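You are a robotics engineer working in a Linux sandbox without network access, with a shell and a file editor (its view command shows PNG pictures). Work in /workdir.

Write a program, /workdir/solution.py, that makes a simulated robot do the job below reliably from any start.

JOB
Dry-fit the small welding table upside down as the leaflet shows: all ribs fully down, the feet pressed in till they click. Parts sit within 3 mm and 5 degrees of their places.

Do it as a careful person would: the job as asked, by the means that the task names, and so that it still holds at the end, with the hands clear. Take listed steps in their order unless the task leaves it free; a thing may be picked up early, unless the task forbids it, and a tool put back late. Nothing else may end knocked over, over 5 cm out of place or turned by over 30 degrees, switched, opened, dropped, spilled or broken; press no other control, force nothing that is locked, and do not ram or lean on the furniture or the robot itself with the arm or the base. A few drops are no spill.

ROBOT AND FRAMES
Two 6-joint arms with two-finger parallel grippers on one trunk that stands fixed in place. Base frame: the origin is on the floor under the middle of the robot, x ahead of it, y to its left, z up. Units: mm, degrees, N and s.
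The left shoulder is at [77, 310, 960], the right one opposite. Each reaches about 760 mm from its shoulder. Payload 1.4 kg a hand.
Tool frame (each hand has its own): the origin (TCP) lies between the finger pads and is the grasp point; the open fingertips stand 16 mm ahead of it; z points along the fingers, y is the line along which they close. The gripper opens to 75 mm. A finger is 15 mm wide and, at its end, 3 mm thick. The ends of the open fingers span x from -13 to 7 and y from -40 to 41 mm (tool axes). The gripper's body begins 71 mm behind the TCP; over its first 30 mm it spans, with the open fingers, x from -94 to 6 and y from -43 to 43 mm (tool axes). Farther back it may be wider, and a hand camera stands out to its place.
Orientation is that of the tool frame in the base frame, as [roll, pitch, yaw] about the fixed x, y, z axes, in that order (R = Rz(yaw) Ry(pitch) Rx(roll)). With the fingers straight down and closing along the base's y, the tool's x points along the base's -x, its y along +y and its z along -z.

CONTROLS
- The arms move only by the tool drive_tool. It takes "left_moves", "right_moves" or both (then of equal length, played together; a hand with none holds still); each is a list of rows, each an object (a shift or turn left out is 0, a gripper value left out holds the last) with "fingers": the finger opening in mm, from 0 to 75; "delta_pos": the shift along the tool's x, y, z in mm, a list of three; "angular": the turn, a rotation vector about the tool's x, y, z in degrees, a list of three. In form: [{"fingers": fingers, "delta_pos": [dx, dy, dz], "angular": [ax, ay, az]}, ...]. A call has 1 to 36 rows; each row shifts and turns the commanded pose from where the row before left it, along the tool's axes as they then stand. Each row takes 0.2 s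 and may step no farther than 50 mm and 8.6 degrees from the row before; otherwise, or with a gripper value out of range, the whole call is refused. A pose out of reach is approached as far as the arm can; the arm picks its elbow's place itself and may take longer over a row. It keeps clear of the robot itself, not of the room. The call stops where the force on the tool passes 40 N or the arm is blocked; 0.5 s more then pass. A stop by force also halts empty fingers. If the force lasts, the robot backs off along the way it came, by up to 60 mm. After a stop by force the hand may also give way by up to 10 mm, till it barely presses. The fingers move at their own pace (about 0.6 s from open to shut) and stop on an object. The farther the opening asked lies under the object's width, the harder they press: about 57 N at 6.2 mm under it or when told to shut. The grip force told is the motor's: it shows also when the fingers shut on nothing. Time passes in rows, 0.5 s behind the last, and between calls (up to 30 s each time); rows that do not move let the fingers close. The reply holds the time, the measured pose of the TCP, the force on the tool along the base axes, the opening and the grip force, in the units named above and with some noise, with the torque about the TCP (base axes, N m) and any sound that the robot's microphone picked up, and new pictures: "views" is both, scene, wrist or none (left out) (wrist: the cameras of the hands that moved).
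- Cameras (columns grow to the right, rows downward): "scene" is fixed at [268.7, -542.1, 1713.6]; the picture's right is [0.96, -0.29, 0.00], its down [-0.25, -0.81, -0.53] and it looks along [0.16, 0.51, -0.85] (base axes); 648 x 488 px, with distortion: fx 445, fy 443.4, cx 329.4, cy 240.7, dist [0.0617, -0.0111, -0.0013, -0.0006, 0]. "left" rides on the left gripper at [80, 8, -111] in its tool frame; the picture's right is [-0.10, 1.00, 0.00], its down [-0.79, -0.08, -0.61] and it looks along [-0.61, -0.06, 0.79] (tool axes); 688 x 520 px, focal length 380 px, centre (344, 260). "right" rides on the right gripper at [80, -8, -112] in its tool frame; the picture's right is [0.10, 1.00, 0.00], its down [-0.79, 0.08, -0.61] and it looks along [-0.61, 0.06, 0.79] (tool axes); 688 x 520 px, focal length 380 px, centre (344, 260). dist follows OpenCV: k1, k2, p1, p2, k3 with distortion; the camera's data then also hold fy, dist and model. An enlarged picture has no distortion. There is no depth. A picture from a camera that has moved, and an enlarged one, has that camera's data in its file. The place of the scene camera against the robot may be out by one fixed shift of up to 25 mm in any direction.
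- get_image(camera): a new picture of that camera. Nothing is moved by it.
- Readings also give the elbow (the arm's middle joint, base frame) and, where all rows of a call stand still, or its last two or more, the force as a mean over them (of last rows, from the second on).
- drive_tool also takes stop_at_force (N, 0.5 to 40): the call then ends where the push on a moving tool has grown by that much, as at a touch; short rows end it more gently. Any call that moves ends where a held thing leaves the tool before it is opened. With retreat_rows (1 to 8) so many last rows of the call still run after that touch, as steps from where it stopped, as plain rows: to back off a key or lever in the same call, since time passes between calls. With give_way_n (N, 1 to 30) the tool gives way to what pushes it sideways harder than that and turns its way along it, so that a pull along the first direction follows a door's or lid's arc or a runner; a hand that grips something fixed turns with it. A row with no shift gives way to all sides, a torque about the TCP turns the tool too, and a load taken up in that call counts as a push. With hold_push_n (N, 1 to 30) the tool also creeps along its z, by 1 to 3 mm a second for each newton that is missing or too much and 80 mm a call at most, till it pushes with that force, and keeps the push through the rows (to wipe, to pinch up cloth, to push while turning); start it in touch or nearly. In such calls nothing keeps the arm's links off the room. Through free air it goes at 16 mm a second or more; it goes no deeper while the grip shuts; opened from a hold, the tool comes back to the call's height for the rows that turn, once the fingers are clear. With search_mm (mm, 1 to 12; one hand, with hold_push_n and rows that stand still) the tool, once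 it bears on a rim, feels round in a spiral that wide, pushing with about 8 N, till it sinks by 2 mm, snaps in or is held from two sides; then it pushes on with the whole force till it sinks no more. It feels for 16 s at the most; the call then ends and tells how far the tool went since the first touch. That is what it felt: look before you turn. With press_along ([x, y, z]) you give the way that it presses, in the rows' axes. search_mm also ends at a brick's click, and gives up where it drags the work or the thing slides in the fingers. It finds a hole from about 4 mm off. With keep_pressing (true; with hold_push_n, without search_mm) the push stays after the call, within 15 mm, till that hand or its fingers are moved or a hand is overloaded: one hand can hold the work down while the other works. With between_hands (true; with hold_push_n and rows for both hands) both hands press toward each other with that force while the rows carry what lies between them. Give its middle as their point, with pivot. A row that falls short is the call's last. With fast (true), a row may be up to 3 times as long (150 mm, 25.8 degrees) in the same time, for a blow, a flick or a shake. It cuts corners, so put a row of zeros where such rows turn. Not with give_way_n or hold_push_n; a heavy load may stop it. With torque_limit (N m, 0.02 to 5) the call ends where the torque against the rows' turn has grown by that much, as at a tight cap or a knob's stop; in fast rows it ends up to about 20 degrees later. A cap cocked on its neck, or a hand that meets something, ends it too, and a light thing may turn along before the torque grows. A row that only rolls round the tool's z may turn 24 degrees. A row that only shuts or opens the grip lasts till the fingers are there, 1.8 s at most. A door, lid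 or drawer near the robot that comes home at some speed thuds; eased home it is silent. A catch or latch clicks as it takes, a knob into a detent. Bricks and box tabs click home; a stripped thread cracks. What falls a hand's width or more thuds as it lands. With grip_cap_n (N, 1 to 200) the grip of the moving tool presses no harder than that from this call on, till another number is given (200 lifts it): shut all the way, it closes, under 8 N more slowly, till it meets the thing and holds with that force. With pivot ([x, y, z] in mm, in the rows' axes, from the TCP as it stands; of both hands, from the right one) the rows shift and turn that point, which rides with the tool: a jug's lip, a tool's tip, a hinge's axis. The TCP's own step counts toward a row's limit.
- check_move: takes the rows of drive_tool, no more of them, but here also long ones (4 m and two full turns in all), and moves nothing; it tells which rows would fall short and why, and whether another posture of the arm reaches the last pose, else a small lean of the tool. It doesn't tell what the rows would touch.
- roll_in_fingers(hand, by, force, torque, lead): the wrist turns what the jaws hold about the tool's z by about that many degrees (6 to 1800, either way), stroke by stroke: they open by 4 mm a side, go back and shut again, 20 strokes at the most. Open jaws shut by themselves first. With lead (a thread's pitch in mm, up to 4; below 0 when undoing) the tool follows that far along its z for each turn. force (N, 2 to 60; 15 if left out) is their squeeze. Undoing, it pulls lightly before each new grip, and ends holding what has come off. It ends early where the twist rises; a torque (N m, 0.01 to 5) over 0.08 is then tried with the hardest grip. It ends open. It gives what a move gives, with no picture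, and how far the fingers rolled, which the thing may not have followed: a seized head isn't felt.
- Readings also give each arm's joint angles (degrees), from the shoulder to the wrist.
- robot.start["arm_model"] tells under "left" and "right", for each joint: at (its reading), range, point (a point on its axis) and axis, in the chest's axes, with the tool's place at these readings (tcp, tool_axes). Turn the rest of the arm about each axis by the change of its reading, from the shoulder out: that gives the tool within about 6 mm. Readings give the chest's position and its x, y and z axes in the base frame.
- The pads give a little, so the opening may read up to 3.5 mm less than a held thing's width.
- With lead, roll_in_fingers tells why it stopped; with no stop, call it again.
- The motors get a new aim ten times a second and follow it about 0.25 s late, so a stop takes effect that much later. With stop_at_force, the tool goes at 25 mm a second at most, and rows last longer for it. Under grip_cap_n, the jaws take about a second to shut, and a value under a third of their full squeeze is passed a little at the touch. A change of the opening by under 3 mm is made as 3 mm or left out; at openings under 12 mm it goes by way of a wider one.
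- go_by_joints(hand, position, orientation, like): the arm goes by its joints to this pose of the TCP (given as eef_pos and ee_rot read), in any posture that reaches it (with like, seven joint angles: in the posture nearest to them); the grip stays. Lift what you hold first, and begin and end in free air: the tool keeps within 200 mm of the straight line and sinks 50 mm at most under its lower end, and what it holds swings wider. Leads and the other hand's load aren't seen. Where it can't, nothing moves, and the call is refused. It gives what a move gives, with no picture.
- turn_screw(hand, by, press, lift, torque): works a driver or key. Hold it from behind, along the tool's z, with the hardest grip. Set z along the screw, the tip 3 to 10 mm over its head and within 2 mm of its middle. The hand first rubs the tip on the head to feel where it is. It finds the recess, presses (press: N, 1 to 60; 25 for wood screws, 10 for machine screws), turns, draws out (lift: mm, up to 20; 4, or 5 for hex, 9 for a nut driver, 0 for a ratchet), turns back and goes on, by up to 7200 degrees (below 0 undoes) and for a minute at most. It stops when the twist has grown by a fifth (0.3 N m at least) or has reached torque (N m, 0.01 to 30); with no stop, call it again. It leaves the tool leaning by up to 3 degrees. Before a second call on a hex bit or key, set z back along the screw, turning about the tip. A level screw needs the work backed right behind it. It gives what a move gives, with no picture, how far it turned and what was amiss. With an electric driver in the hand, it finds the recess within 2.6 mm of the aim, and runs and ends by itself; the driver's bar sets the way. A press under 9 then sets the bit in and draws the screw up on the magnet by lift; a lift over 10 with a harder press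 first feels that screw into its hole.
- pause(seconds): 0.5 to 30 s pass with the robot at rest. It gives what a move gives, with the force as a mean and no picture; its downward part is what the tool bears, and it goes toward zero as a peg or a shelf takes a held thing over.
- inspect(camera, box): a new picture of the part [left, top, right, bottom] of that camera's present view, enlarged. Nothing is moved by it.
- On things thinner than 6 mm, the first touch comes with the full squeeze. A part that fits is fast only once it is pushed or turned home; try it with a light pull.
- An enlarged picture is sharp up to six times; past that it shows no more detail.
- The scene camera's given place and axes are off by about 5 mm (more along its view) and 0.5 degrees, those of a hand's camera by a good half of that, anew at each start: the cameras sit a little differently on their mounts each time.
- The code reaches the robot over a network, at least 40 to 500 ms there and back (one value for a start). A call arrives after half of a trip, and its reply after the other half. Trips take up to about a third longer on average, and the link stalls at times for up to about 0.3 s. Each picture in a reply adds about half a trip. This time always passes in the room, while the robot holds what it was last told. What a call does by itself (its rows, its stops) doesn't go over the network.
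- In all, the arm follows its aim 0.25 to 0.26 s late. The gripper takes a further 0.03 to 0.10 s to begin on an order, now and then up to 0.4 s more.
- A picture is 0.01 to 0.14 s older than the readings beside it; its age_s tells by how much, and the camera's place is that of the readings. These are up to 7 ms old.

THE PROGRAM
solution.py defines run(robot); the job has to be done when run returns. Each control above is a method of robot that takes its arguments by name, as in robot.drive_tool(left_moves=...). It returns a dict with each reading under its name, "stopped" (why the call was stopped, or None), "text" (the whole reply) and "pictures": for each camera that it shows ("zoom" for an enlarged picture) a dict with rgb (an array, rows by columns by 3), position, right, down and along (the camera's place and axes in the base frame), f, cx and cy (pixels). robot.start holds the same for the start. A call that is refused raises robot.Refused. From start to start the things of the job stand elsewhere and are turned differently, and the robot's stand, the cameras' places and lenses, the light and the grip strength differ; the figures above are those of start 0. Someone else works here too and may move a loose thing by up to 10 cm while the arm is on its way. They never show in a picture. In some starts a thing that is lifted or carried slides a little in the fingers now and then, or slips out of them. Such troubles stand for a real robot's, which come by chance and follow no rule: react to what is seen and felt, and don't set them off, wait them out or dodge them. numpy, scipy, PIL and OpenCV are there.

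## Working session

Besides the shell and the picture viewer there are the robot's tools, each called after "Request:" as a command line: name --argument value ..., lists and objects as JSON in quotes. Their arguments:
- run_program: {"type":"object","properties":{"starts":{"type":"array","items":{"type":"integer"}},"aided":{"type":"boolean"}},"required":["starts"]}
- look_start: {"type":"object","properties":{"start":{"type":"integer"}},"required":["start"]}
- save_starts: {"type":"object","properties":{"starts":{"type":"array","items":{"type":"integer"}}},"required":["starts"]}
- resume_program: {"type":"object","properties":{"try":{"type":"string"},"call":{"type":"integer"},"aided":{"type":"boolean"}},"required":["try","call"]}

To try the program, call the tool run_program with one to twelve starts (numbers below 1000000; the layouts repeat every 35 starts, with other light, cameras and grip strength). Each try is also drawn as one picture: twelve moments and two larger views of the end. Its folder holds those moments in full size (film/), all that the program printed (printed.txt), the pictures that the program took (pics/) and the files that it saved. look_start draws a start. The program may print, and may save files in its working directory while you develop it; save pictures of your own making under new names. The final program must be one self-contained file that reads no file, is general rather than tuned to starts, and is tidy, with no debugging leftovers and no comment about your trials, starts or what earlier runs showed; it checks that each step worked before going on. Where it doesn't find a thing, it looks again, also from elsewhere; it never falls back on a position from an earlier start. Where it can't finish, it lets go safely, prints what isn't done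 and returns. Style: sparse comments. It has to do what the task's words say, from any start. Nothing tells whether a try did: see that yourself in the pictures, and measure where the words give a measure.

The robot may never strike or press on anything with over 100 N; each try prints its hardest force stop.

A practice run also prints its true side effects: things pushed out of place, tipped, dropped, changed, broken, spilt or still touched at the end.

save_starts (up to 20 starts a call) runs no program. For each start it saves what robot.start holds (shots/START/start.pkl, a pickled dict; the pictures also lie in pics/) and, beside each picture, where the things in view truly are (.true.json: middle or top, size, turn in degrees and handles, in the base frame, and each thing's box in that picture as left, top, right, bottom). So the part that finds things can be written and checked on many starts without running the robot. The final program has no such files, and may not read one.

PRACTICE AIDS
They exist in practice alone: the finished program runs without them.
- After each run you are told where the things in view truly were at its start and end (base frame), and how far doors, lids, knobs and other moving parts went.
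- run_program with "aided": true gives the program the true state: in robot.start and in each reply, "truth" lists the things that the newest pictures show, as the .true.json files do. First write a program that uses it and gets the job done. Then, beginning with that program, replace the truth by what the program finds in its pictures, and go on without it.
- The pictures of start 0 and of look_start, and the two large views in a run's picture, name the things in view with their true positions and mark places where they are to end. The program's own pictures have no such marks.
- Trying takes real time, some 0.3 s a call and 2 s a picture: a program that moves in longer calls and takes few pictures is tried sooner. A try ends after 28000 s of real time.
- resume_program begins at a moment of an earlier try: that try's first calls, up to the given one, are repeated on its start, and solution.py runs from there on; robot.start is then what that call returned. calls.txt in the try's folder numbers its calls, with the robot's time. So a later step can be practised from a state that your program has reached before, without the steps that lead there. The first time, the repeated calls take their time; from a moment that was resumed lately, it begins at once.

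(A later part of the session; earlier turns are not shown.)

```bash
cd /workdir && cat > t60.py <<'E'
import glob,re,sys,collections
import numpy as np
for run in sys.argv[1:]:
  for f in sorted(glob.glob('runs/%s_start*/log.txt'%run)):
    cur=[];seen=None
    for l in list(open(f))+['0 0 HOP']:
        w=l.replace('[',' ').replace(']',' ').split()
        if len(w)<3: continue
        if w[2]=='seen': seen=(w[0],w[3:6])
        if w[2]=='press': cur.append('%s:(%s %s %s)%s'%(w[3],w[4],w[5],w[6],'!' if w[-1] in('True','1') else ''))
        elif cur and w[2] in('HOP','TROUBLE','letting'):
            print(run,f.split('start')[1][:2],seen[0],' '.join(seen[1]),'|',' '.join(cur), w[2]*(w[2]=='TROUBLE')); cur=[]
E
python t60.py 037 | cut -c1-200
```

```text
037 46 772 0.6 -0.6 -0.0 | 6:(1.6 1.3 -0.2) 10:(1.9 1.2 -0.0) 14:(2.4 1.3 -0.1) 18:(0.9 1.1 -0.3)! 22:(0.5 0.5 -0.6)! 
037 46 866 -1.4 -0.5 1.7 | 6:(1.7 -0.1 1.6) 10:(1.2 -0.2 1.5) 14:(1.3 -0.6 1.5) 18:(2.2 -0.6 1.0)! 22:(1.3 -2.2 -0.4)! 
037 46 959 -1.1 -1.2 1.6 | 6:(2.2 0.4 -0.3) 10:(2.4 0.2 -0.3) 14:(2.8 0.3 -0.3) 18:(3.9 1.0 -1.0)! 22:(3.8 0.9 -1.6)! 
037 46 1053 0.2 1.3 1.6 | 6:(0.8 -0.3 1.2) 10:(-0.2 -1.0 0.8) 14:(-0.3 -0.5 1.4) 18:(-0.2 -0.7 0.4)! 22:(-1.9 0.9 -1.0)! 
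037 49 751 0.7 -0.2 -0.4 | 6:(0.2 1.0 -1.6) 10:(-0.3 0.7 -1.7) 14:(-1.1 0.6 -2.0) 18:(-1.2 0.8 -2.7)! 22:(-2.2 1.0 -4.0)! 
037 49 844 -3.2 0.5 1.6 | 6:(-1.9 1.2 1.4) 10:(-0.7 1.6 1.2) 14:(0.5 2.9 1.1) 18:(0.8 3.2 -0.7)! 22:(1.4 4.5 -1.2)! 
037 49 951 -1.3 -2.3 0.3 | 6:(-0.0 -0.0 -0.3) 10:(-1.3 0.4 -0.1) 14:(-2.0 0.6 -0.6) 18:(-2.4 -0.1 -1.7)! 22:(-3.7 -0.9 -2.6)! 
037 49 1042 -0.6 0.4 1.3 | 6:(0.9 0.8 0.1) 10:(1.4 0.8 0.2) 14:(0.5 1.9 0.0) 18:(0.0 2.4 -0.7)! 22:(-0.7 3.6 -2.6)! 
037 64 739 -0.6 -0.9 1.6 | 6:(0.1 1.2 1.1) 10:(0.3 1.4 0.9) 14:(0.9 2.0 1.0) 18:(-1.6 0.8 -0.7)! 
037 64 828 3.3 0.4 -1.1 | 6:(2.2 -0.7 -0.2) 10:(2.4 -0.3 -0.4) 14:(3.7 -0.7 -0.4) 18:(6.0 -1.3 -2.4)! 22:(5.8 -2.1 -2.7)! 
037 64 922 -0.9 -1.3 0.1 | 6:(0.2 0.5 -0.4) 10:(2.4 1.5 -1.3) 14:(2.3 1.9 -1.3) 18:(3.6 2.2 -2.1)! 22:(2.7 1.6 -3.1)! 
037 64 1011 -0.3 -1.9 0.9 | 6:(0.6 0.6 0.3) 10:(0.6 1.3 0.4) 14:(0.1 1.5 0.1) 18:(1.2 1.3 -0.8)! 22:(1.0 1.1 -1.3)! 
037 65 782 1.2 -0.9 0.2 | 6:(3.1 -0.2 -0.7) 10:(3.4 0.2 -0.3) 14:(3.7 -0.1 -0.6) 18:(5.7 0.5 -2.4)! 
037 65 870 0.6 0.6 0.5 | 6:(1.0 -0.5 0.5) 10:(3.0 -1.4 0.8) 14:(3.0 -1.3 1.2) 18:(2.2 -0.4 0.8)! 22:(1.1 0.6 -0.7)! 
037 65 962 1.2 -1.1 -1.0 | 6:(0.4 0.8 -0.9) 10:(2.3 0.7 -1.1) 14:(2.9 0.9 -1.3) 18:(0.5 0.2 -1.2)! 22:(-1.0 -0.1 -2.6)! 
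037 65 1058 -1.4 -0.4 0.6 | 6:(0.7 0.6 0.9) 10:(0.7 1.0 1.0) 14:(0.2 0.5 1.2) 18:(1.7 0.8 0.7)! 22:(1.2 -0.2 -0.2)! 
037 67 719 -0.9 -0.5 4.5 | 6:(-0.4 0.2 2.1) 10:(-1.1 -0.0 2.2) 14:(-0.6 -0.1 1.3)! 18:(-0.8 -0.3 1.3)! 
037 67 807 0.3 1.3 0.7 | 6:(1.5 -0.9 -0.3) 10:(2.5 -2.2 -0.7) 14:(3.5 -2.6 -0.9) 18:(5.2 -3.8 -1.2)! 22:(3.9 -2.4 -2.3)! 
037 67 899 -1.2 -0.4 1.9 | 6:(1.6 0.6 1.6) 10:(2.0 0.5 1.5) 14:(2.1 0.5 1.6) 18:(2.2 0.4 0.9)! 22:(2.0 0.6 0.9)! 
037 67 996 0.3 0.1 0.7 | 6:(0.8 -0.4 0.5) 10:(1.1 -0.2 0.4) 14:(1.2 -0.0 0.3) 18:(1.0 0.2 -0.1)! 22:(-0.6 1.8 -1.9)! 
037 68 752 -0.7 0.6 1.1 | 6:(1.5 0.6 0.3) 10:(2.0 0.4 0.1) 14:(1.8 1.2 -0.2) 18:(2.9 1.2 -1.2)! 22:(2.6 2.3 -2.9)! 
037 68 842 1.5 -0.5 -0.6 | 6:(2.9 0.6 -1.9) 10:(2.8 1.1 -2.3) 14:(2.7 0.9 -2.6) 18:(3.5 1.3 -3.4)! 22:(3.1 1.3 -3.8)! 
037 68 944 -0.9 0.2 1.5 | 6:(0.4 -0.5 0.6) 10:(0.8 0.2 0.4) 14:(1.7 0.2 0.8) 18:(2.0 0.5 -0.5)! 22:(0.7 1.2 -2.0)! 
037 68 1068 -0.9 1.4 1.4 | 6:(-0.0 -0.7 1.2) 10:(-0.0 -0.2 1.0) 14:(1.0 0.3 -0.0)! 18:(1.1 1.0 -0.9)! 
037 69 741 -1.5 0.8 1.5 | 6:(0.1 1.0 2.3) 10:(2.5 -0.1 2.8) 14:(2.6 0.7 2.6) 18:(1.6 2.0 1.8)! 22:(1.3 3.1 0.1)! 
037 69 831 -0.7 -1.2 0.2 | 6:(1.5 0.5 -0.6) 10:(1.7 1.6 -0.9) 14:(3.2 1.8 -1.0) 18:(5.0 2.8 -1.6)! 22:(4.1 2.7 -3.3)! 
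037 69 923 -1.9 0.9 0.8 | 6:(0.4 -0.6 0.7) 10:(0.5 0.5 0.9) 14:(1.0 0.4 0.9) 18:(1.9 0.8 0.2)! 22:(1.6 1.8 -0.4)! 
037 69 1010 0.9 -1.3 1.6 | 6:(-0.6 -0.2 2.1) 10:(-2.1 0.0 2.3) 14:(-3.4 -0.4 2.3)! 18:(-4.6 -0.7 3.1)! 
037 70 732 -0.9 -0.4 1.8 | 6:(1.7 1.0 2.6) 10:(2.3 1.2 2.9) 14:(1.9 0.3 2.0) TROUBLE
037 70 770 -0.9 -0.5 1.1 | 6:(1.3 0.7 1.1) 10:(2.4 1.5 1.2) 14:(3.9 1.5 1.1)! 18:(2.7 1.4 -0.3)! 
037 70 856 -4.8 -0.4 1.8 | 6:(-2.5 1.0 2.4) 10:(0.5 1.6 2.4) 14:(-1.4 1.0 1.9)! 18:(-2.0 -0.0 1.3)! 
037 70 965 -1.6 0.4 1.5 | 6:(0.8 -0.5 0.5) 10:(1.7 -1.0 0.7) 14:(1.8 -0.7 0.5) 18:(0.5 0.4 -0.2)! 22:(-0.5 1.1 -1.8)! 
037 70 1069 -1.3 0.6 1.7 | 6:(-0.2 -1.0 1.3) 10:(-0.1 -1.4 1.2) 14:(-0.1 -1.6 0.7)! 18:(-0.3 -1.4 0.7)! 
037 71 764 -1.1 -0.8 0.8 | 6:(0.5 1.2 2.0) 10:(0.8 0.9 2.1) 14:(1.7 1.1 1.6)! 18:(1.3 0.8 2.0)! 
037 71 877 1.3 0.6 2.3 | 6:(-2.5 2.3 1.2) 10:(-1.0 3.4 2.1) 14:(-1.7 3.2 2.4) 18:(-2.0 2.6 2.0) 22:(-0.1 3.5 0.1) 
037 71 969 -2.0 -1.3 2.3 | 6:(0.9 -0.8 0.8) 10:(1.4 -0.4 0.7) 14:(0.4 -0.5 0.6)! 18:(0.7 -0.3 0.7)! 
037 71 1061 1.3 -0.6 -0.0 | 6:(-0.5 1.1 1.0) 10:(-1.9 1.5 2.0) 14:(-2.3 1.3 2.6)! 18:(-2.3 0.9 3.1)! 
037 73 782 0.3 -0.1 1.5 | 6:(1.1 -1.4 2.0) 10:(1.7 -1.5 2.1) 14:(0.3 -0.5 1.7)! 18:(0.4 -0.3 2.1)! 
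037 73 869 1.8 -0.0 2.4 | 6:(1.7 0.7 1.4) 10:(1.1 0.3 1.3) 14:(1.9 0.6 0.6)! 18:(2.1 0.4 0.8)! 
037 73 960 -0.9 0.6 1.6 | 6:(1.3 -0.7 1.0) 10:(1.5 -0.5 0.6) 14:(2.3 -0.0 -0.0)! 18:(2.1 0.0 -0.2)! 
037 73 1067 -0.1 0.4 0.2 | 6:(1.4 -1.2 0.3) 10:(1.1 -1.1 0.4) 14:(-0.8 -1.6 -0.5)! 18:(-0.7 -1.7 -0.4)! 
037 74 759 -3.7 -0.2 1.9 | 6:(1.0 0.2 1.6) 10:(0.4 0.1 2.2) 14:(-1.2 -0.3 1.2)! 18:(-1.5 -1.1 0.3)! 
037 74 871 1.5 -0.3 2.3 | 6:(0.8 -0.6 2.7) 10:(0.0 -0.5 2.6) 14:(-0.3 -0.9 2.1) 18:(0.0 -1.3 1.5)! 22:(-1.1 -2.2 -0.0)! 
037 74 961 -3.2 0.1 2.1 | 6:(0.3 -0.4 1.4) 10:(0.8 -0.6 1.5) 14:(0.9 -1.0 0.6)! 18:(1.3 -1.0 0.8)! 
037 74 1070 -0.1 -2.3 1.0 | 6:(0.3 -0.5 1.1) 10:(0.4 0.3 1.1) 14:(0.3 -0.2 0.8) 18:(1.4 0.5 0.2)! 22:(0.6 -2.4 -3.3)! 
037 75 795 -0.0 0.4 3.9 | 6:(0.6 -0.5 2.0) 10:(1.7 -0.5 2.1) 14:(1.7 -0.4 1.8) 18:(5.4 -0.5 1.6)! 22:(4.6 -0.0 0.4)! 
037 75 889 -1.9 0.3 1.4 | 6:(1.3 0.2 0.1) 10:(1.6 1.7 -0.5) 14:(1.7 0.2 -0.9) 18:(3.0 1.2 -1.3)! 22:(2.0 0.9 -3.3)! 
037 75 976 -1.5 0.5 1.9 | 6:(0.2 -0.6 0.8) 10:(0.9 -1.0 0.6) 14:(0.4 -0.9 0.5) 18:(0.7 -0.8 0.3) 22:(-0.2 -0.8 -1.4)! 26:(-0.9 0.1 -5.5)! 
037 75 1105 -2.0 -0.7 2.7 | 6:(-0.3 -1.4 1.7) 10:(-0.2 -1.6 1.7) 14:(-0.1 -2.1 1.6) 18:(0.3 -2.5 0.7)! 22:(-0.1 -2.7 0.8)! 
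```

```bash
cd /workdir && sed -n 110,330p src/plan.py; cat src/tail.py | sed -n 1,112p
```

```text
        self.cost, self.arm, self.part, self.source, self.grasp, self.target, self.final = cost, arm, part, source, grasp, target, final
        self.skew, self.width, self.opening = skew, KINDS[part.kind].width, KINDS[part.kind].opening
        if width:
            self.width, self.opening = width, opening_for(width, skew)

    @property
    def tool(self):
        return self.source @ self.grasp @ frame(self.skew[:3], self.skew[3:])


def opening_for(width, skew=np.zeros(6)):
    return min(round(width + 14 + 2 * abs(skew[1]) + np.linalg.norm(skew[3:]) / 2), 75)


def stations(scene, way):
    """Places on the bare bench where a part can stand clear of everything."""
    xy = Grid((210, -420), (640, 460), 40 if way.rib else 32).xy.reshape(-1, 2)
    poses = np.array([frame((*p, 0), (0, 0, yaw)) for p in xy for yaw in range(0, 360 // len(way.turns), 30)]) @ way.standing
    P = apply(poses, hull_balls(way.shape)[::3, :3])
    free = Space(scene.parts() + [STAND]).clearance(P, np.full(P.shape[1], 2.5), 0) > 22
    return poses[free & (scene.inland(P) > 22).all(1) & scene.mosaic.at(scene.bare, P).all(1)]


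def next_hop(scene, arms, parts, goal):
    """The first hop of the cheapest way for one of these parts to its goal, if need be over stations on the bench."""
    way = KINDS[parts[0].kind]
    space = Space(scene.parts())
    ahead, turn = (x[0] for x in usable(arms, way, goal[None], space, way.hover))
    targets, final = goal @ way.turns[turn], np.ones(ahead.shape, bool)
    picks = [usable(arms, way, p.T[None], Space(scene.parts([p])), way.lift) for p in parts]
    begin = np.array([cost[0] for cost, _ in picks])
    if (begin + ahead).min() > begin.min() + ahead.min() + way.relay:
        poses = stations(scene, way)
        there, turn = usable(arms, way, poses, space, way.lift)
        for _ in range(2 if len(poses) else 0):
            through = there + (there + ahead).min((1, 2))[:, None, None] + way.relay
            best = through.argmin(0)
            better = through.min(0) < ahead
            via = poses[best] @ way.turns[np.take_along_axis(turn, best[None], 0)[0]]
            ahead, targets, final = np.minimum(through.min(0), ahead), np.where(better[..., None, None], via, targets), final & ~better
    total = begin + ahead
    p, a, g = np.unravel_index(total.argmin(), total.shape)
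    if np.isfinite(total[p, a, g]):
        return Hop(total[p, a, g], arms[a], parts[p], parts[p].T @ way.turns[picks[p][1][0, a, g]], way.grasps[g], targets[a, g], final[a, g])


def hop_aside(scene, arms, part):
    """The easiest hop that takes a part to some station."""
    way = KINDS[part.kind]
    poses = stations(scene, way)
    begin, first = usable(arms, way, part.T[None], Space(scene.parts([part])), way.lift)
    there, turn = usable(arms, way, poses, Space(scene.parts()), way.lift)
    s, a, g = np.unravel_index((begin + there).argmin(), there.shape)
    if np.isfinite((begin + there).min()):
        return Hop(0, arms[a], part, part.T @ way.turns[first[0, a, g]], way.grasps[g], poses[s] @ way.turns[turn[s, a, g]], False)


def station_for(scene, arm, way, grip):
    """Where an arm can best stand a part that it holds with this grip, or None."""
    poses = stations(scene, way)
    cost, turn = (x.ravel() for x in usable([arm], way, poses, Space(scene.parts()), way.lift, grip[None]))
    if cost.min(initial=np.inf) < 30:
        return poses[cost.argmin()] @ way.turns[turn[cost.argmin()]]


def lay_bys(scene, arm):
    """Tool poses that have the held part just above the bare bench, the best first."""
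    way, balls = KINDS[arm.held.kind], gripper_balls(round(arm.gap))
    body = apply(arm.held.T, hull_balls(way.shape)[:, :3])
    xy = Grid((210, -420), (640, 460), 40).xy.reshape(-1, 2)
    poses = np.array([down((*p, 0), yaw, lean) for p in xy for yaw in range(-90, 91, 45) for lean in (0, 20)])
    lowest = np.minimum(apply(poses, body)[..., 2].min(1) - 2.5, (apply(poses, balls[:, :3])[..., 2] - balls[:, 3]).min(1))
    poses = shifted(poses, np.outer(BENCH + 1 - lowest, UP))
    q, cost = reach_cost(arm, stages(poses, 30))
    clear = Space(scene.parts()).around(arm, q[0], poses, arm.gap + 20, (way.shape, arm.held.T), 0)
    cost += 100 / np.maximum(clear, 1) + 1000 * (scene.inland(apply(poses, body)).min(1) < 50)
    return [poses[i] for i in np.argsort(cost)[:5] if cost[i] < 100]


def second_grasps(way, grip, width):
    """The grasps on a part that keep clear of a hand which holds it already, and their costs."""
    def hand(T, gap):
        balls = gripper_balls(round(gap))
        return apply(T, balls[:, :3]), balls[:, 3]

    grasps, awkward = (way.turns[:, None] @ way.grasps).reshape(-1, 4, 4), np.tile(way.awkward, len(way.turns))
    apart = np.inf
    for back in (frame((0, 0, -APPROACH * k)) for k in (0, 0.5, 1)):
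        apart = np.minimum(apart, Space([], hand(grip, width)).clearance(*hand(grasps @ back, way.opening), -1000))
        apart = np.minimum(apart, Space([], hand(grip @ back, opening_for(width))).clearance(*hand(grasps, way.width), -1000))
    return grasps[apart > -0.5], (awkward + 40 / np.maximum(apart + 2, 1))[apart > -0.5]


def meeting(scene, giver, way, grip, width):
    """Where a part that one arm holds can best be taken by the other: its pose and the new grasp, or None."""
    taker, backs = giver.partner, (np.eye(4), BACK)
    grasps, awkward = second_grasps(way, grip, width)
    rng = np.random.default_rng(0)
    poses = np.tile(np.eye(4), (12000, 1, 1))
    poses[:, :3, :3] = Rot.from_quat(rng.normal(size=(len(poses), 4))).as_matrix()
    poses[:, :3, 3] = rng.uniform((300, -130, 920), (450, 130, 1060), (len(poses), 3))
    given = reach_cost(giver, np.array([poses @ grip @ back for back in backs]))[1]
    poses, given = poses[given < 6], given[given < 6]
    cost = reach_cost(taker, np.array([poses[:, None] @ grasps @ back for back in backs]))[1] + given[:, None] + awkward
    space = Space(scene.parts())
    for i, g in zip(*np.unravel_index(np.argsort(cost, None)[:300], cost.shape)):
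        A, B = (np.array([poses[i] @ G @ back for back in backs]) for G in (grip, grasps[g]))
        qa, qb = giver.aim(A), taker.aim(B)
        held = (way.shape, inv(grip))
        (Pa, ra), (Pb, rb) = arm_balls(giver, qa[0], A[0], width, held), arm_balls(taker, qb, B, way.opening)
        clear = min(space.around(giver, qa, A, width, held).min(), space.around(taker, qb, B, way.opening).min(),
                    Space([], (Pa[-10:], ra[-10:])).clearance(Pb, rb).min(), Space([], (Pa, ra)).clearance(Pb[:, -10:], rb[-10:]).min())
        if np.isfinite(cost[i, g]) and clear > 25 and Space([], (Pa, ra)).clearance(Pb[1:], rb)[0] > 2:
            note('meeting', cost[i, g], poses[i, :3, 3], (poses[i] @ grip)[:3, 2] * 10, (poses[i] @ grasps[g])[:3, 2] * 10)
            return poses[i], grasps[g]


def rescue_hop(scene, arms, part, rng):
    """A hop that takes up a part any way it can be had, so long as it can be stood up afterwards."""
    way, options = KINDS[part.kind], []
    space = Space(scene.parts([part, scene.plate]) + [Part('plate', shifted(scene.plate.T, -3 * UP))], exact=True)
    for width, grasps, awkward in way.odd_grasps():
        uphill = (part.T @ grasps[0])[2, 1]
        skews = [(np.zeros(6), 0)]
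        if not way.rib:
            skews += [(angle * np.eye(6)[axis], angle ** 2 / 20) for axis in (3, 5) for angle in (-28, -16, 16, 28)]
        elif width > 40 and abs(uphill) > 0.25:
            skews += [(np.eye(6)[1] * np.sign(uphill) * shift, shift) for shift in (8, 12)]
        for skew, extra in skews:
            S = stages(part.T @ grasps @ frame(skew[:3], skew[3:]), way.lift)
            for arm in arms:
                cost = grasp_cost(arm, S, space, opening_for(width, skew), BENCH - 3) + awkward + extra
                cost += grasp_cost(arm, S[:1], space, width + 2, BENCH - 3) / 10 + rng.uniform(0, 2, len(cost))
                options += [Hop(c, arm, part, part.T, g, width=width, skew=skew) for c, g in zip(cost, grasps) if np.isfinite(c)]
    options = sorted(options, key=lambda h: h.cost)[:100]
    for hop in options:
        hop.cost += 0 if hop.grasp[2, 2] < -0.85 else second_grasps(way, hop.grasp, hop.width + 1)[1].min(initial=40)
    for hop in sorted(options, key=lambda h: h.cost)[:12]:
        if meeting(scene, hop.arm, way, hop.grasp, hop.width) or station_for(scene, hop.arm, way, hop.grasp) is not None:
            return hop


def work_cost(scene, arms, poses):
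    """How hard the whole job is to reach with the plate at each of these poses."""
    total, built = 0, [Part('plate', np.eye(4))]
    for name, slots in STEPS:
        way = KINDS[name]
        picks = [usable(arms, way, p.T[None], Space([]), way.lift)[0][0] for p in scene.loose if p.kind == name]
        if not picks:
            continue
        begin = np.median([np.minimum(c, 500) - min(c.min(), 500) for c in picks], 0)
        begin = np.minimum(begin, way.relay) + way.awkward
        for i in slots:
            S = stages(way.places[i] @ way.turns[:, None] @ way.grasps, way.hover)
            balls = gripper_balls(way.opening)
            clear = Space(built).clearance(apply(S.reshape(-1, 4, 4), balls[:, :3]), balls[:, 3], -6).reshape(S.shape[:3]).min(0)
            turn, grasp = np.nonzero(clear > 3)
            T = poses[:, None] @ S[:, None, turn, grasp]
            body = apply(T[0].reshape(-1, 4, 4), balls[-16:, :3])
            cramped = 300 * (Space([STAND]).clearance(body, balls[-16:, 3], 0) < 12).reshape(T.shape[1:3])
            costs = [reach_cost(arm, T)[1] + b[grasp] + cramped for arm, b in zip(arms, begin)]
            total = total + np.minimum(np.min(costs, (0, 2)), 300)
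        built += [Part(name, way.places[i]) for i in slots]
    return total


def between(A, B, shares):
    w = rotv(inv(A) @ B)
    return np.array([shifted(A @ frame(w=w * k), (B[:3, 3] - A[:3, 3]) * k) for k in shares])


def web_grasps():
    """Grips on the plate with a fingertip in each of two holes, and the opening at which the tips enter."""
    webs = [((x, 0), yaw, 47) for x in (-66, 0, 66) for yaw in (0, 180)]
    webs += [((x, y), yaw, 63) for x in (-33, 33) for y in (-25, 25) for yaw in (90, 270)]
    return [(frame((*xy, 0), (0, 0, yaw)) @ tips_down(lean, 5), gap) for xy, yaw, gap in webs for lean in (5, 15, 25, 33)]


def in_the_way(scene, target):
    """The things that the plate would come near on its way to a pose."""
    balls = hull_balls(SHAPES['plate'])
    P = apply(between(scene.plate.T, target, np.linspace(0, 1, 7)), balls[:, :3])
    near = [Space([p]).clearance(P, balls[:, 3], 0) for p in scene.loose + scene.fixed]
    return [p for p, c in zip(scene.loose + scene.fixed, near) if c.min() < min(c[0] - 1, 12)]


def plan_slide(scene, arms):
    """Where to slide the plate so that all its places are in reach: (arm, grasp, opening, target), or None."""
    here = scene.plate.T
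    moves = np.array([(x, y, a) for x in range(40, -201, -20) for y in range(-90, 91, 30) for a in range(-45, 46, 15)])
    poses = np.array([shifted(here @ frame(w=(0, 0, a)), (x, y, 0)) for x, y, a in moves])
    corners = apply(poses, [(*p, 0) for p in rect(300, 200)])
    keep = (scene.inland(corners).min(1) > -25) & (corners[..., 0].min(1) > STAND.shape.hull[1, 0] + 10) | ~moves.any(1)
    moves, poses = moves[keep], poses[keep]
    cost = work_cost(scene, arms, poses) + moves.any(1) * 25 + np.hypot(*moves.T[:2]) / 5 + np.abs(moves[:, 2]) / 2
    best, plan = cost[~moves.any(1)][0], None
    grasps, gaps = zip(*web_grasps())
    for i in np.argsort(cost):
        if cost[i] >= best:
            break
        blocking = in_the_way(scene, poses[i])
        if any(p.kind not in ('leg', 'foot') for p in blocking):
            continue
        S = stages(between(here, poses[i], np.linspace(0, 1, 4))[:, None] @ np.array(grasps), 20).reshape(12, -1, 4, 4)
        space = Space(scene.parts(blocking + [scene.plate]))
        for arm in arms:
            q, effort = reach_cost(arm, S)
            for g in np.argsort(effort)[:4]:
                total = cost[i] + 20 * len(blocking) + 3 * effort[g]
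                if total < best and space.around(arm, q[:, g], S[:, g], gaps[g], floor=0).min() > 8:
                    best, plan = total, (arm, grasps[g], gaps[g], poses[i])
    note('slide', cost[~moves.any(1)][0], cost.min(), best)
    return plan


import re, pickle, os, sys, time, traceback, types, json
np.set_printoptions(precision=2, suppress=True, linewidth=250)
cv2.setNumThreads(1)
CONF = json.load(open('/workdir/conf.json'))
_S = dict(calls=0, pic=0, time=0.0, log=None, events=[])


def _draw(v):
    im = cv2.convertScaleAbs(np.ascontiguousarray(v.rgb[..., ::-1]), alpha=1.4)
    cv2.drawContours(im, cv2.findContours((~v.clear).astype(np.uint8), cv2.RETR_LIST, cv2.CHAIN_APPROX_SIMPLE)[0], -1, (255, 128, 0), 1)
    for e in v.drawn:
        for uv, a, g in zip(*e):
            cv2.line(im, tuple(np.round((uv - a * .2) * 16).astype(int)), tuple(np.round((uv + a * .2) * 16).astype(int)), (0, 255, 0) if g else (0, 0, 255), 1, cv2.LINE_AA, 4)
    return im


_view = View.__init__


def _init(v, *a):
    _view(v, *a); v.drawn, v.number = [], _S['pic']


View.__init__ = _init


def note(*a):
    if _S['log'] is None:
        _S['log'] = open('log.txt', 'w'); os.makedirs('ov', exist_ok=True)
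    out = []
    for x in a:
        if isinstance(x, list) and x and isinstance(x[0], Edges):
            for e in x:
                if len(e.uv):
                    t = e.linear([])[0]
                    e.view.drawn.append((e.uv + e.normal * t[:, None], e.along, ((np.abs(e.peak - t[:, None]) < 1.2) & (e.strength > .2)).any(1)))
                cv2.imwrite('ov/%03d.jpg' % e.view.number, _draw(e.view)); out.append('#%d' % e.view.number)
        elif isinstance(x, (float, np.floating)): out.append('%.2f' % x)
        elif isinstance(x, np.ndarray): out.append('[' + ' '.join('%.1f' % y for y in x.ravel()) + ']')
        elif isinstance(x, tuple): out.append(' '.join('%.2f' % y for y in x))
        else: out.append(str(x))
    _S['log'].write('%d %.0f ' % (_S['calls'], _S['time']) + ' '.join(out) + '\n'); _S['log'].flush()


class _Robot:
    def __init__(s, robot): s.r, s.start, s.Refused = robot, robot.start, robot.Refused

    def __getattr__(s, name):
        def call(**k):
            _S['calls'] += 1
            try: r = getattr(s.r, name)(**k)
            except s.Refused as e:
                note('REFUSED', name, str(e)[:200]); raise
            _S['time'] = r.get('time', _S['time']); _S['pic'] += len(r.get('pictures') or ())
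            extra = [l for l in r['text'].split('\n') if not re.match(r'(left|right)_(eef|ee_|ft_|wrist|finger|joint|elbow|mean)|chest|time|(left|right) joints allow|stops so far|$', l)]
            if r.get('stopped') or (name not in ('get_image', 'inspect') and extra): note('REPLY', name, r.get('stopped'), '|'.join(extra)[:500])
            return r
        return call


class _P(pickle.Pickler):
    def persistent_id(s, o):
        if isinstance(o, _Robot): return 'robot'
        if isinstance(o, np.ndarray) and o.shape == (520, 688, 3): return 'x'
        if isinstance(o, type) and globals().get(o.__name__) is o and o.__module__ == __name__: return 'c' + o.__name__
        if isinstance(o, Shape):
            for k, v in SHAPES.items():
                if v is o: return 's' + k


def checkpoint(job):
    os.makedirs('ck', exist_ok=True)
    with open('ck/%d.pkl' % _S['calls'], 'wb') as f: _P(f).dump((job, _S['calls'], _S['pic']))


def restore(path, robot=None):
    class U(pickle.Unpickler):
        def persistent_load(s, k): return robot if k == 'robot' else None if k == 'x' else globals()[k[1:]] if k[0] == 'c' else SHAPES[k[1:]]
    return U(open(path, 'rb')).load()


_run = run
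_picture = Arm.picture


def _logged(a):
    p = _picture(a)
    _S['events'].append(dict(pic=_S['pic'], hand=a.hand, q=a.q, effort=a.effort, slack=a.slack, gap=a.gap, theta=a.theta, held=a.held and (a.held.kind, a.held.T)))
    pickle.dump(_S['events'], open('events.pkl', 'wb'))
    return p


Arm.picture = _logged


def run(robot):
    robot = _Robot(robot); t0 = time.process_time()
    try:
        if CONF.get('resume'):
            job, _S['calls'], _S['pic'] = min((restore('/workdir/runs/' + p + '.pkl', robot) for p in CONF['resume']), key=lambda r: sum(np.abs(a.fk(a.q)[:3, 3] - robot.start[a.hand + '_eef_pos']).sum() for a in r[0].arms))
            exec(CONF.get('exec', ''), globals(), locals())
            if CONF.get('exp'): exec(open(CONF['exp']).read(), globals()); experiment(robot, job)
            else: job.assemble()
        elif CONF.get('exp'):
            exec(open(CONF['exp']).read(), globals()); experiment(robot)
        else:
            _run(robot)
    except Exception:
        note('CRASH', traceback.format_exc()); print(traceback.format_exc()[-60:])
    note('END cpu', time.process_time() - t0)
```

```bash
cd /workdir && awk '$1>=728 && $1<=780' runs/037_start70/log.txt | grep -v "still\| go " | cut -c1-330; echo; awk '$1>=874 && $1<=892' runs/037_start71/log.txt | grep -v "still\| go " | cut -c1-330; grep -h "blocked" runs/03[0-7]_*/log.txt | cut -c1-260 | head -20
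```

```text
728 1919 landed [2.2 2.9 13.2 7.2 -7.0 0.1]
729 1922 pushed [-2.1 -5.2 11.8 5.9 -6.7 -0.2]
730 1926 upright [0.5 0.3 2.5 -0.1 0.2 0.0]
732 1926 plate 0.93 508.03 0.10 [-0.0 0.0 -0.0 0.0 -0.0 0.0] [0.0 -0.0 0.0] #200
732 1926 pressed 0.92 120.14 [0.7 -0.6 0.3 0.0 0.3 -0.1] #199
732 1926 held foot 0.91 19.79 [-0.8 0.0 0.1 -0.1 0.2 0.0] [0.5 0.3 0.2 0.4 0.4 0.7] #199 #200
732 1926 held foot 0.91 22.48 [-1.0 -0.1 -0.9 0.1 -3.7 0.2] [0.6 0.4 0.2 0.5 0.5 0.8] #199 #200
732 1926 seen [-0.9 -0.4 1.8 -0.3 0.7 0.1]
733 1928 press 6 [1.7 1.0 2.6 0.2 -0.5 0.0] False
734 1929 press 10 [2.3 1.2 2.9 0.3 -0.8 0.0] False
735 1931 REPLY drive_tool stopped in row 4 (right hand): the arm was blocked; the commanded pose is now the measured one stopped in row 4 (right hand): the arm was blocked; the commanded pose is now the measured one
737 1933 press 14 [1.9 0.3 2.0 0.0 -0.8 -0.1] False
740 1941 TROUBLE Jammed('a foot does not click') [<FrameSummary file <string>, line 29 in trials>] 
740 1941 False
741 1941 held foot 0.82 22.00 [1.4 0.1 0.1 0.2 0.8 -0.0] [0.6 0.2 0.2 0.4 0.4 0.8] #201
741 1941 held foot 1.00 22.00 [2.4 0.2 -0.2 -0.3 3.3 -0.0] [0.9 0.2 0.2 0.5 0.5 0.9] #201
744 1952 held foot 0.91 22.00 [-0.0 0.1 0.2 -0.2 -0.8 -0.1] [0.7 0.2 0.2 0.5 0.4 0.9] #202
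744 1952 held foot 0.95 22.00 [1.4 0.1 -0.1 0.1 -2.8 0.2] [0.9 0.2 0.3 0.5 0.5 1.1] #202
746 1958 set down [0.2 1.5 1.2 0.3 -0.2 -0.1]
749 1969 HOP foot right True 18.31 [403.2 -323.4 765.2] [552.3 22.3 878.0] [-7.8 -45.0] 29.60 [0.0 0.0 0.0]
751 1973 spot foot 0.96 36.29 0.94 [1.2 1.4 -0.4 0.3 1.1 0.5] #203
753 1982 at grasp [0.6 -0.2 0.1 0.0 0.2 -0.3]
754 1984 gripped 28.80 [0.4 0.2 0.1 -0.1 0.1 -0.2]
757 1995 watch 2.51 0.98 0.00 [375.0 222.9 985.9]
759 1995 plate 0.92 510.07 5.24 [0.3 -0.3 0.9 0.1 0.1 -0.0] [0.1 0.3 -0.0] #205
759 1995 plate 0.88 85.04 4.24 [0.4 -1.1 0.7 -0.1 -0.0 -0.1] [-0.1 0.5 -0.1] #204
759 1995 held foot 0.85 34.93 [-1.2 -0.1 1.6 0.4 0.0 -0.3] [0.4 0.3 0.2 0.5 0.4 0.8] #204 #205
759 1995 held foot 0.83 34.93 [-1.7 -0.1 1.8 0.4 0.1 -0.0] [0.4 0.3 0.2 0.5 0.4 0.9] #204 #205
760 2000 poised [1.7 3.0 14.9 7.0 -6.7 0.1]
762 2000 plate 0.92 506.80 1.27 [0.3 0.1 0.3 0.0 0.0 0.0] [0.0 -0.2 0.1] #207
762 2000 plate 0.95 44.82 2.64 [0.1 0.8 -0.4 -0.3 0.1 0.1] [0.1 0.0 -0.1] #206
762 2000 held foot 0.81 36.61 [-1.0 -0.2 0.2 -0.1 0.2 -0.3] [0.3 0.2 0.1 0.4 0.4 0.8] #206 #207
762 2000 held foot 0.86 36.61 [-1.6 -0.2 0.4 -0.0 0.2 -0.0] [0.4 0.2 0.1 0.5 0.4 0.9] #206 #207
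765 2013 poised [1.8 2.3 15.0 6.8 -6.8 0.0]
766 2015 landed [2.3 3.4 13.1 7.2 -7.2 -0.0]
767 2018 pushed [-1.2 -2.8 15.7 6.4 -7.2 -0.4]
768 2022 upright [-3.0 -1.0 2.6 -0.3 0.7 0.1]
770 2022 plate 0.88 507.40 0.84 [0.1 0.2 -0.4 -0.0 0.0 -0.0] [-0.1 -0.4 0.0] #209
770 2022 pressed 0.97 126.64 [-0.4 0.2 0.9 0.8 0.3 0.2] #208
770 2022 held foot 0.68 33.45 [-1.1 0.3 0.2 0.2 0.3 0.4] [0.4 0.2 0.1 0.5 0.4 0.8] #208 #209
770 2022 held foot 0.73 35.37 [-0.5 0.3 -1.1 0.1 -4.3 -0.3] [0.4 0.2 0.2 0.6 0.4 0.9] #208 #209
770 2022 seen [-0.9 -0.5 1.1 -0.6 -3.3 -0.9]
771 2024 press 6 [1.3 0.7 1.1 -0.3 -0.8 -0.0] False
772 2025 press 10 [2.4 1.5 1.2 -0.2 -0.9 0.0] False
773 2027 REPLY drive_tool None heard: snap
773 2027 press 14 [3.9 1.5 1.1 -0.1 -1.2 -0.3] True
774 2029 REPLY drive_tool stopped in row 4 (right hand): the arm was blocked; the commanded pose is now the measured one stopped in row 4 (right hand): the arm was blocked; the commanded pose is now the measured one
776 2031 press 18 [2.7 1.4 -0.3 -0.3 -1.0 -0.3] True

874 2243 lowered [2.4 -1.9 10.4 -0.4 -0.8 -0.1]
875 2247 lowered [4.9 1.9 10.6 0.2 -1.2 0.1]
877 2247 plate 0.86 493.56 0.77 [-0.2 0.1 0.1 0.1 -0.0 -0.1] [-0.2 0.2 0.0] #242
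877 2247 pressed 0.88 143.49 [1.0 -1.0 0.1 0.5 -0.0 0.1] #241
877 2247 held foot 0.69 27.96 [0.4 0.0 -0.1 0.1 -0.1 0.0] [0.4 0.2 0.2 0.4 0.4 0.8] #241 #242
877 2247 held foot 0.76 34.26 [-6.6 0.1 -7.5 0.1 -7.7 0.3] [0.4 0.3 0.2 0.6 0.5 0.9] #241 #242
877 2247 seen [1.3 0.6 2.3 -0.0 -8.9 -0.0]
878 2249 press 6 [-2.5 2.3 1.2 -0.2 -0.2 0.4] False
879 2250 press 10 [-1.0 3.4 2.1 0.0 -0.5 0.4] False
880 2252 press 14 [-1.7 3.2 2.4 0.0 -0.4 0.4] False
881 2253 press 18 [-2.0 2.6 2.0 0.1 -0.1 0.6] False
882 2255 REPLY drive_tool stopped in row 4 (right hand): the arm was blocked; the commanded pose is now the measured one stopped in row 4 (right hand): the arm was blocked; the commanded pose is now the measured one
884 2256 press 22 [-0.1 3.5 0.1 0.4 -0.6 0.2] False
885 2262 REPLY drive_tool None heard: snap
891 2274 plate 0.85 231.03 2.08 [0.0 -0.9 -0.5 0.0 -0.1 -0.1] [0.2 0.4 -0.1] #243
891 2274 plate 0.88 517.79 5.91 [0.8 -0.5 0.4 0.1 0.1 -0.1] [0.3 -0.3 -0.1] #244
891 2274 HOP foot right True 3.69 [289.6 -340.0 763.2] [304.1 -137.5 878.0] [-1.5 -12.0] 29.60 [0.0 0.0 0.0]
479 1162 REPLY drive_tool stopped in row 4 (right hand): the arm was blocked; the commanded pose is now the measured one heard: snap|stopped in row 4 (right hand): the arm was blocked; the commanded pose is now the measured one
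547 1589 REPLY drive_tool stopped in row 4 (right hand): the arm was blocked; the commanded pose is now the measured one heard: snap|stopped in row 4 (right hand): the arm was blocked; the commanded pose is now the measured one
500 1262 REPLY drive_tool stopped in row 4 (right hand): the arm was blocked; the commanded pose is now the measured one stopped in row 4 (right hand): the arm was blocked; the commanded pose is now the measured one
511 1295 REPLY drive_tool stopped in row 4 (left hand): the arm was blocked; the commanded pose is now the measured one stopped in row 4 (left hand): the arm was blocked; the commanded pose is now the measured one
644 1778 REPLY drive_tool stopped in row 4 (right hand): the arm was blocked; the commanded pose is now the measured one heard: snap|stopped in row 4 (right hand): the arm was blocked; the commanded pose is now the measured one
531 1642 REPLY drive_tool stopped in row 4 (right hand): the arm was blocked (hand on something outside); the commanded pose is now the measured one heard: pop|stopped in row 4 (right hand): the arm was blocked (hand on something outside); the commanded pose i
606 1815 REPLY drive_tool stopped in row 4 (left hand): the arm was blocked; the commanded pose is now the measured one stopped in row 4 (left hand): the arm was blocked; the commanded pose is now the measured one
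731 2036 REPLY drive_tool stopped in row 4 (right hand): the arm was blocked; the commanded pose is now the measured one stopped in row 4 (right hand): the arm was blocked; the commanded pose is now the measured one
514 1387 REPLY drive_tool stopped in row 4 (right hand): the arm was blocked; the commanded pose is now the measured one stopped in row 4 (right hand): the arm was blocked; the commanded pose is now the measured one
548 1473 REPLY drive_tool stopped in row 4 (left hand): the arm was blocked; the commanded pose is now the measured one stopped in row 4 (left hand): the arm was blocked; the commanded pose is now the measured one
590 1641 REPLY drive_tool stopped in row 4 (right hand): the arm was blocked; the commanded pose is now the measured one stopped in row 4 (right hand): the arm was blocked; the commanded pose is now the measured one
498 1305 REPLY drive_tool stopped in row 4 (right hand): the arm was blocked; the commanded pose is now the measured one stopped in row 4 (right hand): the arm was blocked; the commanded pose is now the measured one
537 1408 REPLY drive_tool stopped in row 4 (right hand): the arm was blocked; the commanded pose is now the measured one stopped in row 4 (right hand): the arm was blocked; the commanded pose is now the measured one
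578 1420 REPLY drive_tool stopped in row 4 (right hand): the arm was blocked; the commanded pose is now the measured one stopped in row 4 (right hand): the arm was blocked; the commanded pose is now the measured one
743 1982 REPLY drive_tool stopped in row 4 (right hand): the arm was blocked; the commanded pose is now the measured one heard: snap|stopped in row 4 (right hand): the arm was blocked; the commanded pose is now the measured one
833 2220 REPLY drive_tool stopped in row 4 (left hand): the arm was blocked; the commanded pose is now the measured one stopped in row 4 (left hand): the arm was blocked; the commanded pose is now the measured one
786 2152 REPLY drive_tool stopped in row 4 (right hand): the arm was blocked; the commanded pose is now the measured one heard: snap|stopped in row 4 (right hand): the arm was blocked; the commanded pose is now the measured one
812 2128 REPLY drive_tool stopped in row 4 (left hand): the arm was blocked; the commanded pose is now the measured one stopped in row 4 (left hand): the arm was blocked; the commanded pose is now the measured one
735 1931 REPLY drive_tool stopped in row 4 (right hand): the arm was blocked; the commanded pose is now the measured one stopped in row 4 (right hand): the arm was blocked; the commanded pose is now the measured one
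774 2029 REPLY drive_tool stopped in row 4 (right hand): the arm was blocked; the commanded pose is now the measured one stopped in row 4 (right hand): the arm was blocked; the commanded pose is now the measured one
```

```bash
cd /workdir && grep -h "blocked" runs/*/log.txt | grep -o "REPLY [a-z_]* stopped in row [0-9]* ([a-z ]*): the arm was blocked[^;]*" | sed 's/(left hand)\|(right hand)//' | sort | uniq -c | sort -rn | head -20; ls runs/037_start70/; grep -n "^73[3-9]\b" runs/037_start70/calls.txt | cut -c1-400
```

```text
     29 REPLY drive_tool stopped in row 4 : the arm was blocked
      5 REPLY drive_tool stopped in row 8 : the arm was blocked
      1 REPLY drive_tool stopped in row 9 : the arm was blocked
      1 REPLY drive_tool stopped in row 4 : the arm was blocked (hand on something outside)
calls.txt
ck
events.pkl
film
film.png
log.txt
ov
pics
printed.txt
solution.py
733:733 1927.8 s drive_tool
734:734 1929.2 s drive_tool
735:735 1931.1 s drive_tool
736:736 1932.0 s go_by_joints
737:737 1932.8 s go_by_joints
738:738 1938.7 s drive_tool
739:739 1939.5 s go_by_joints
```

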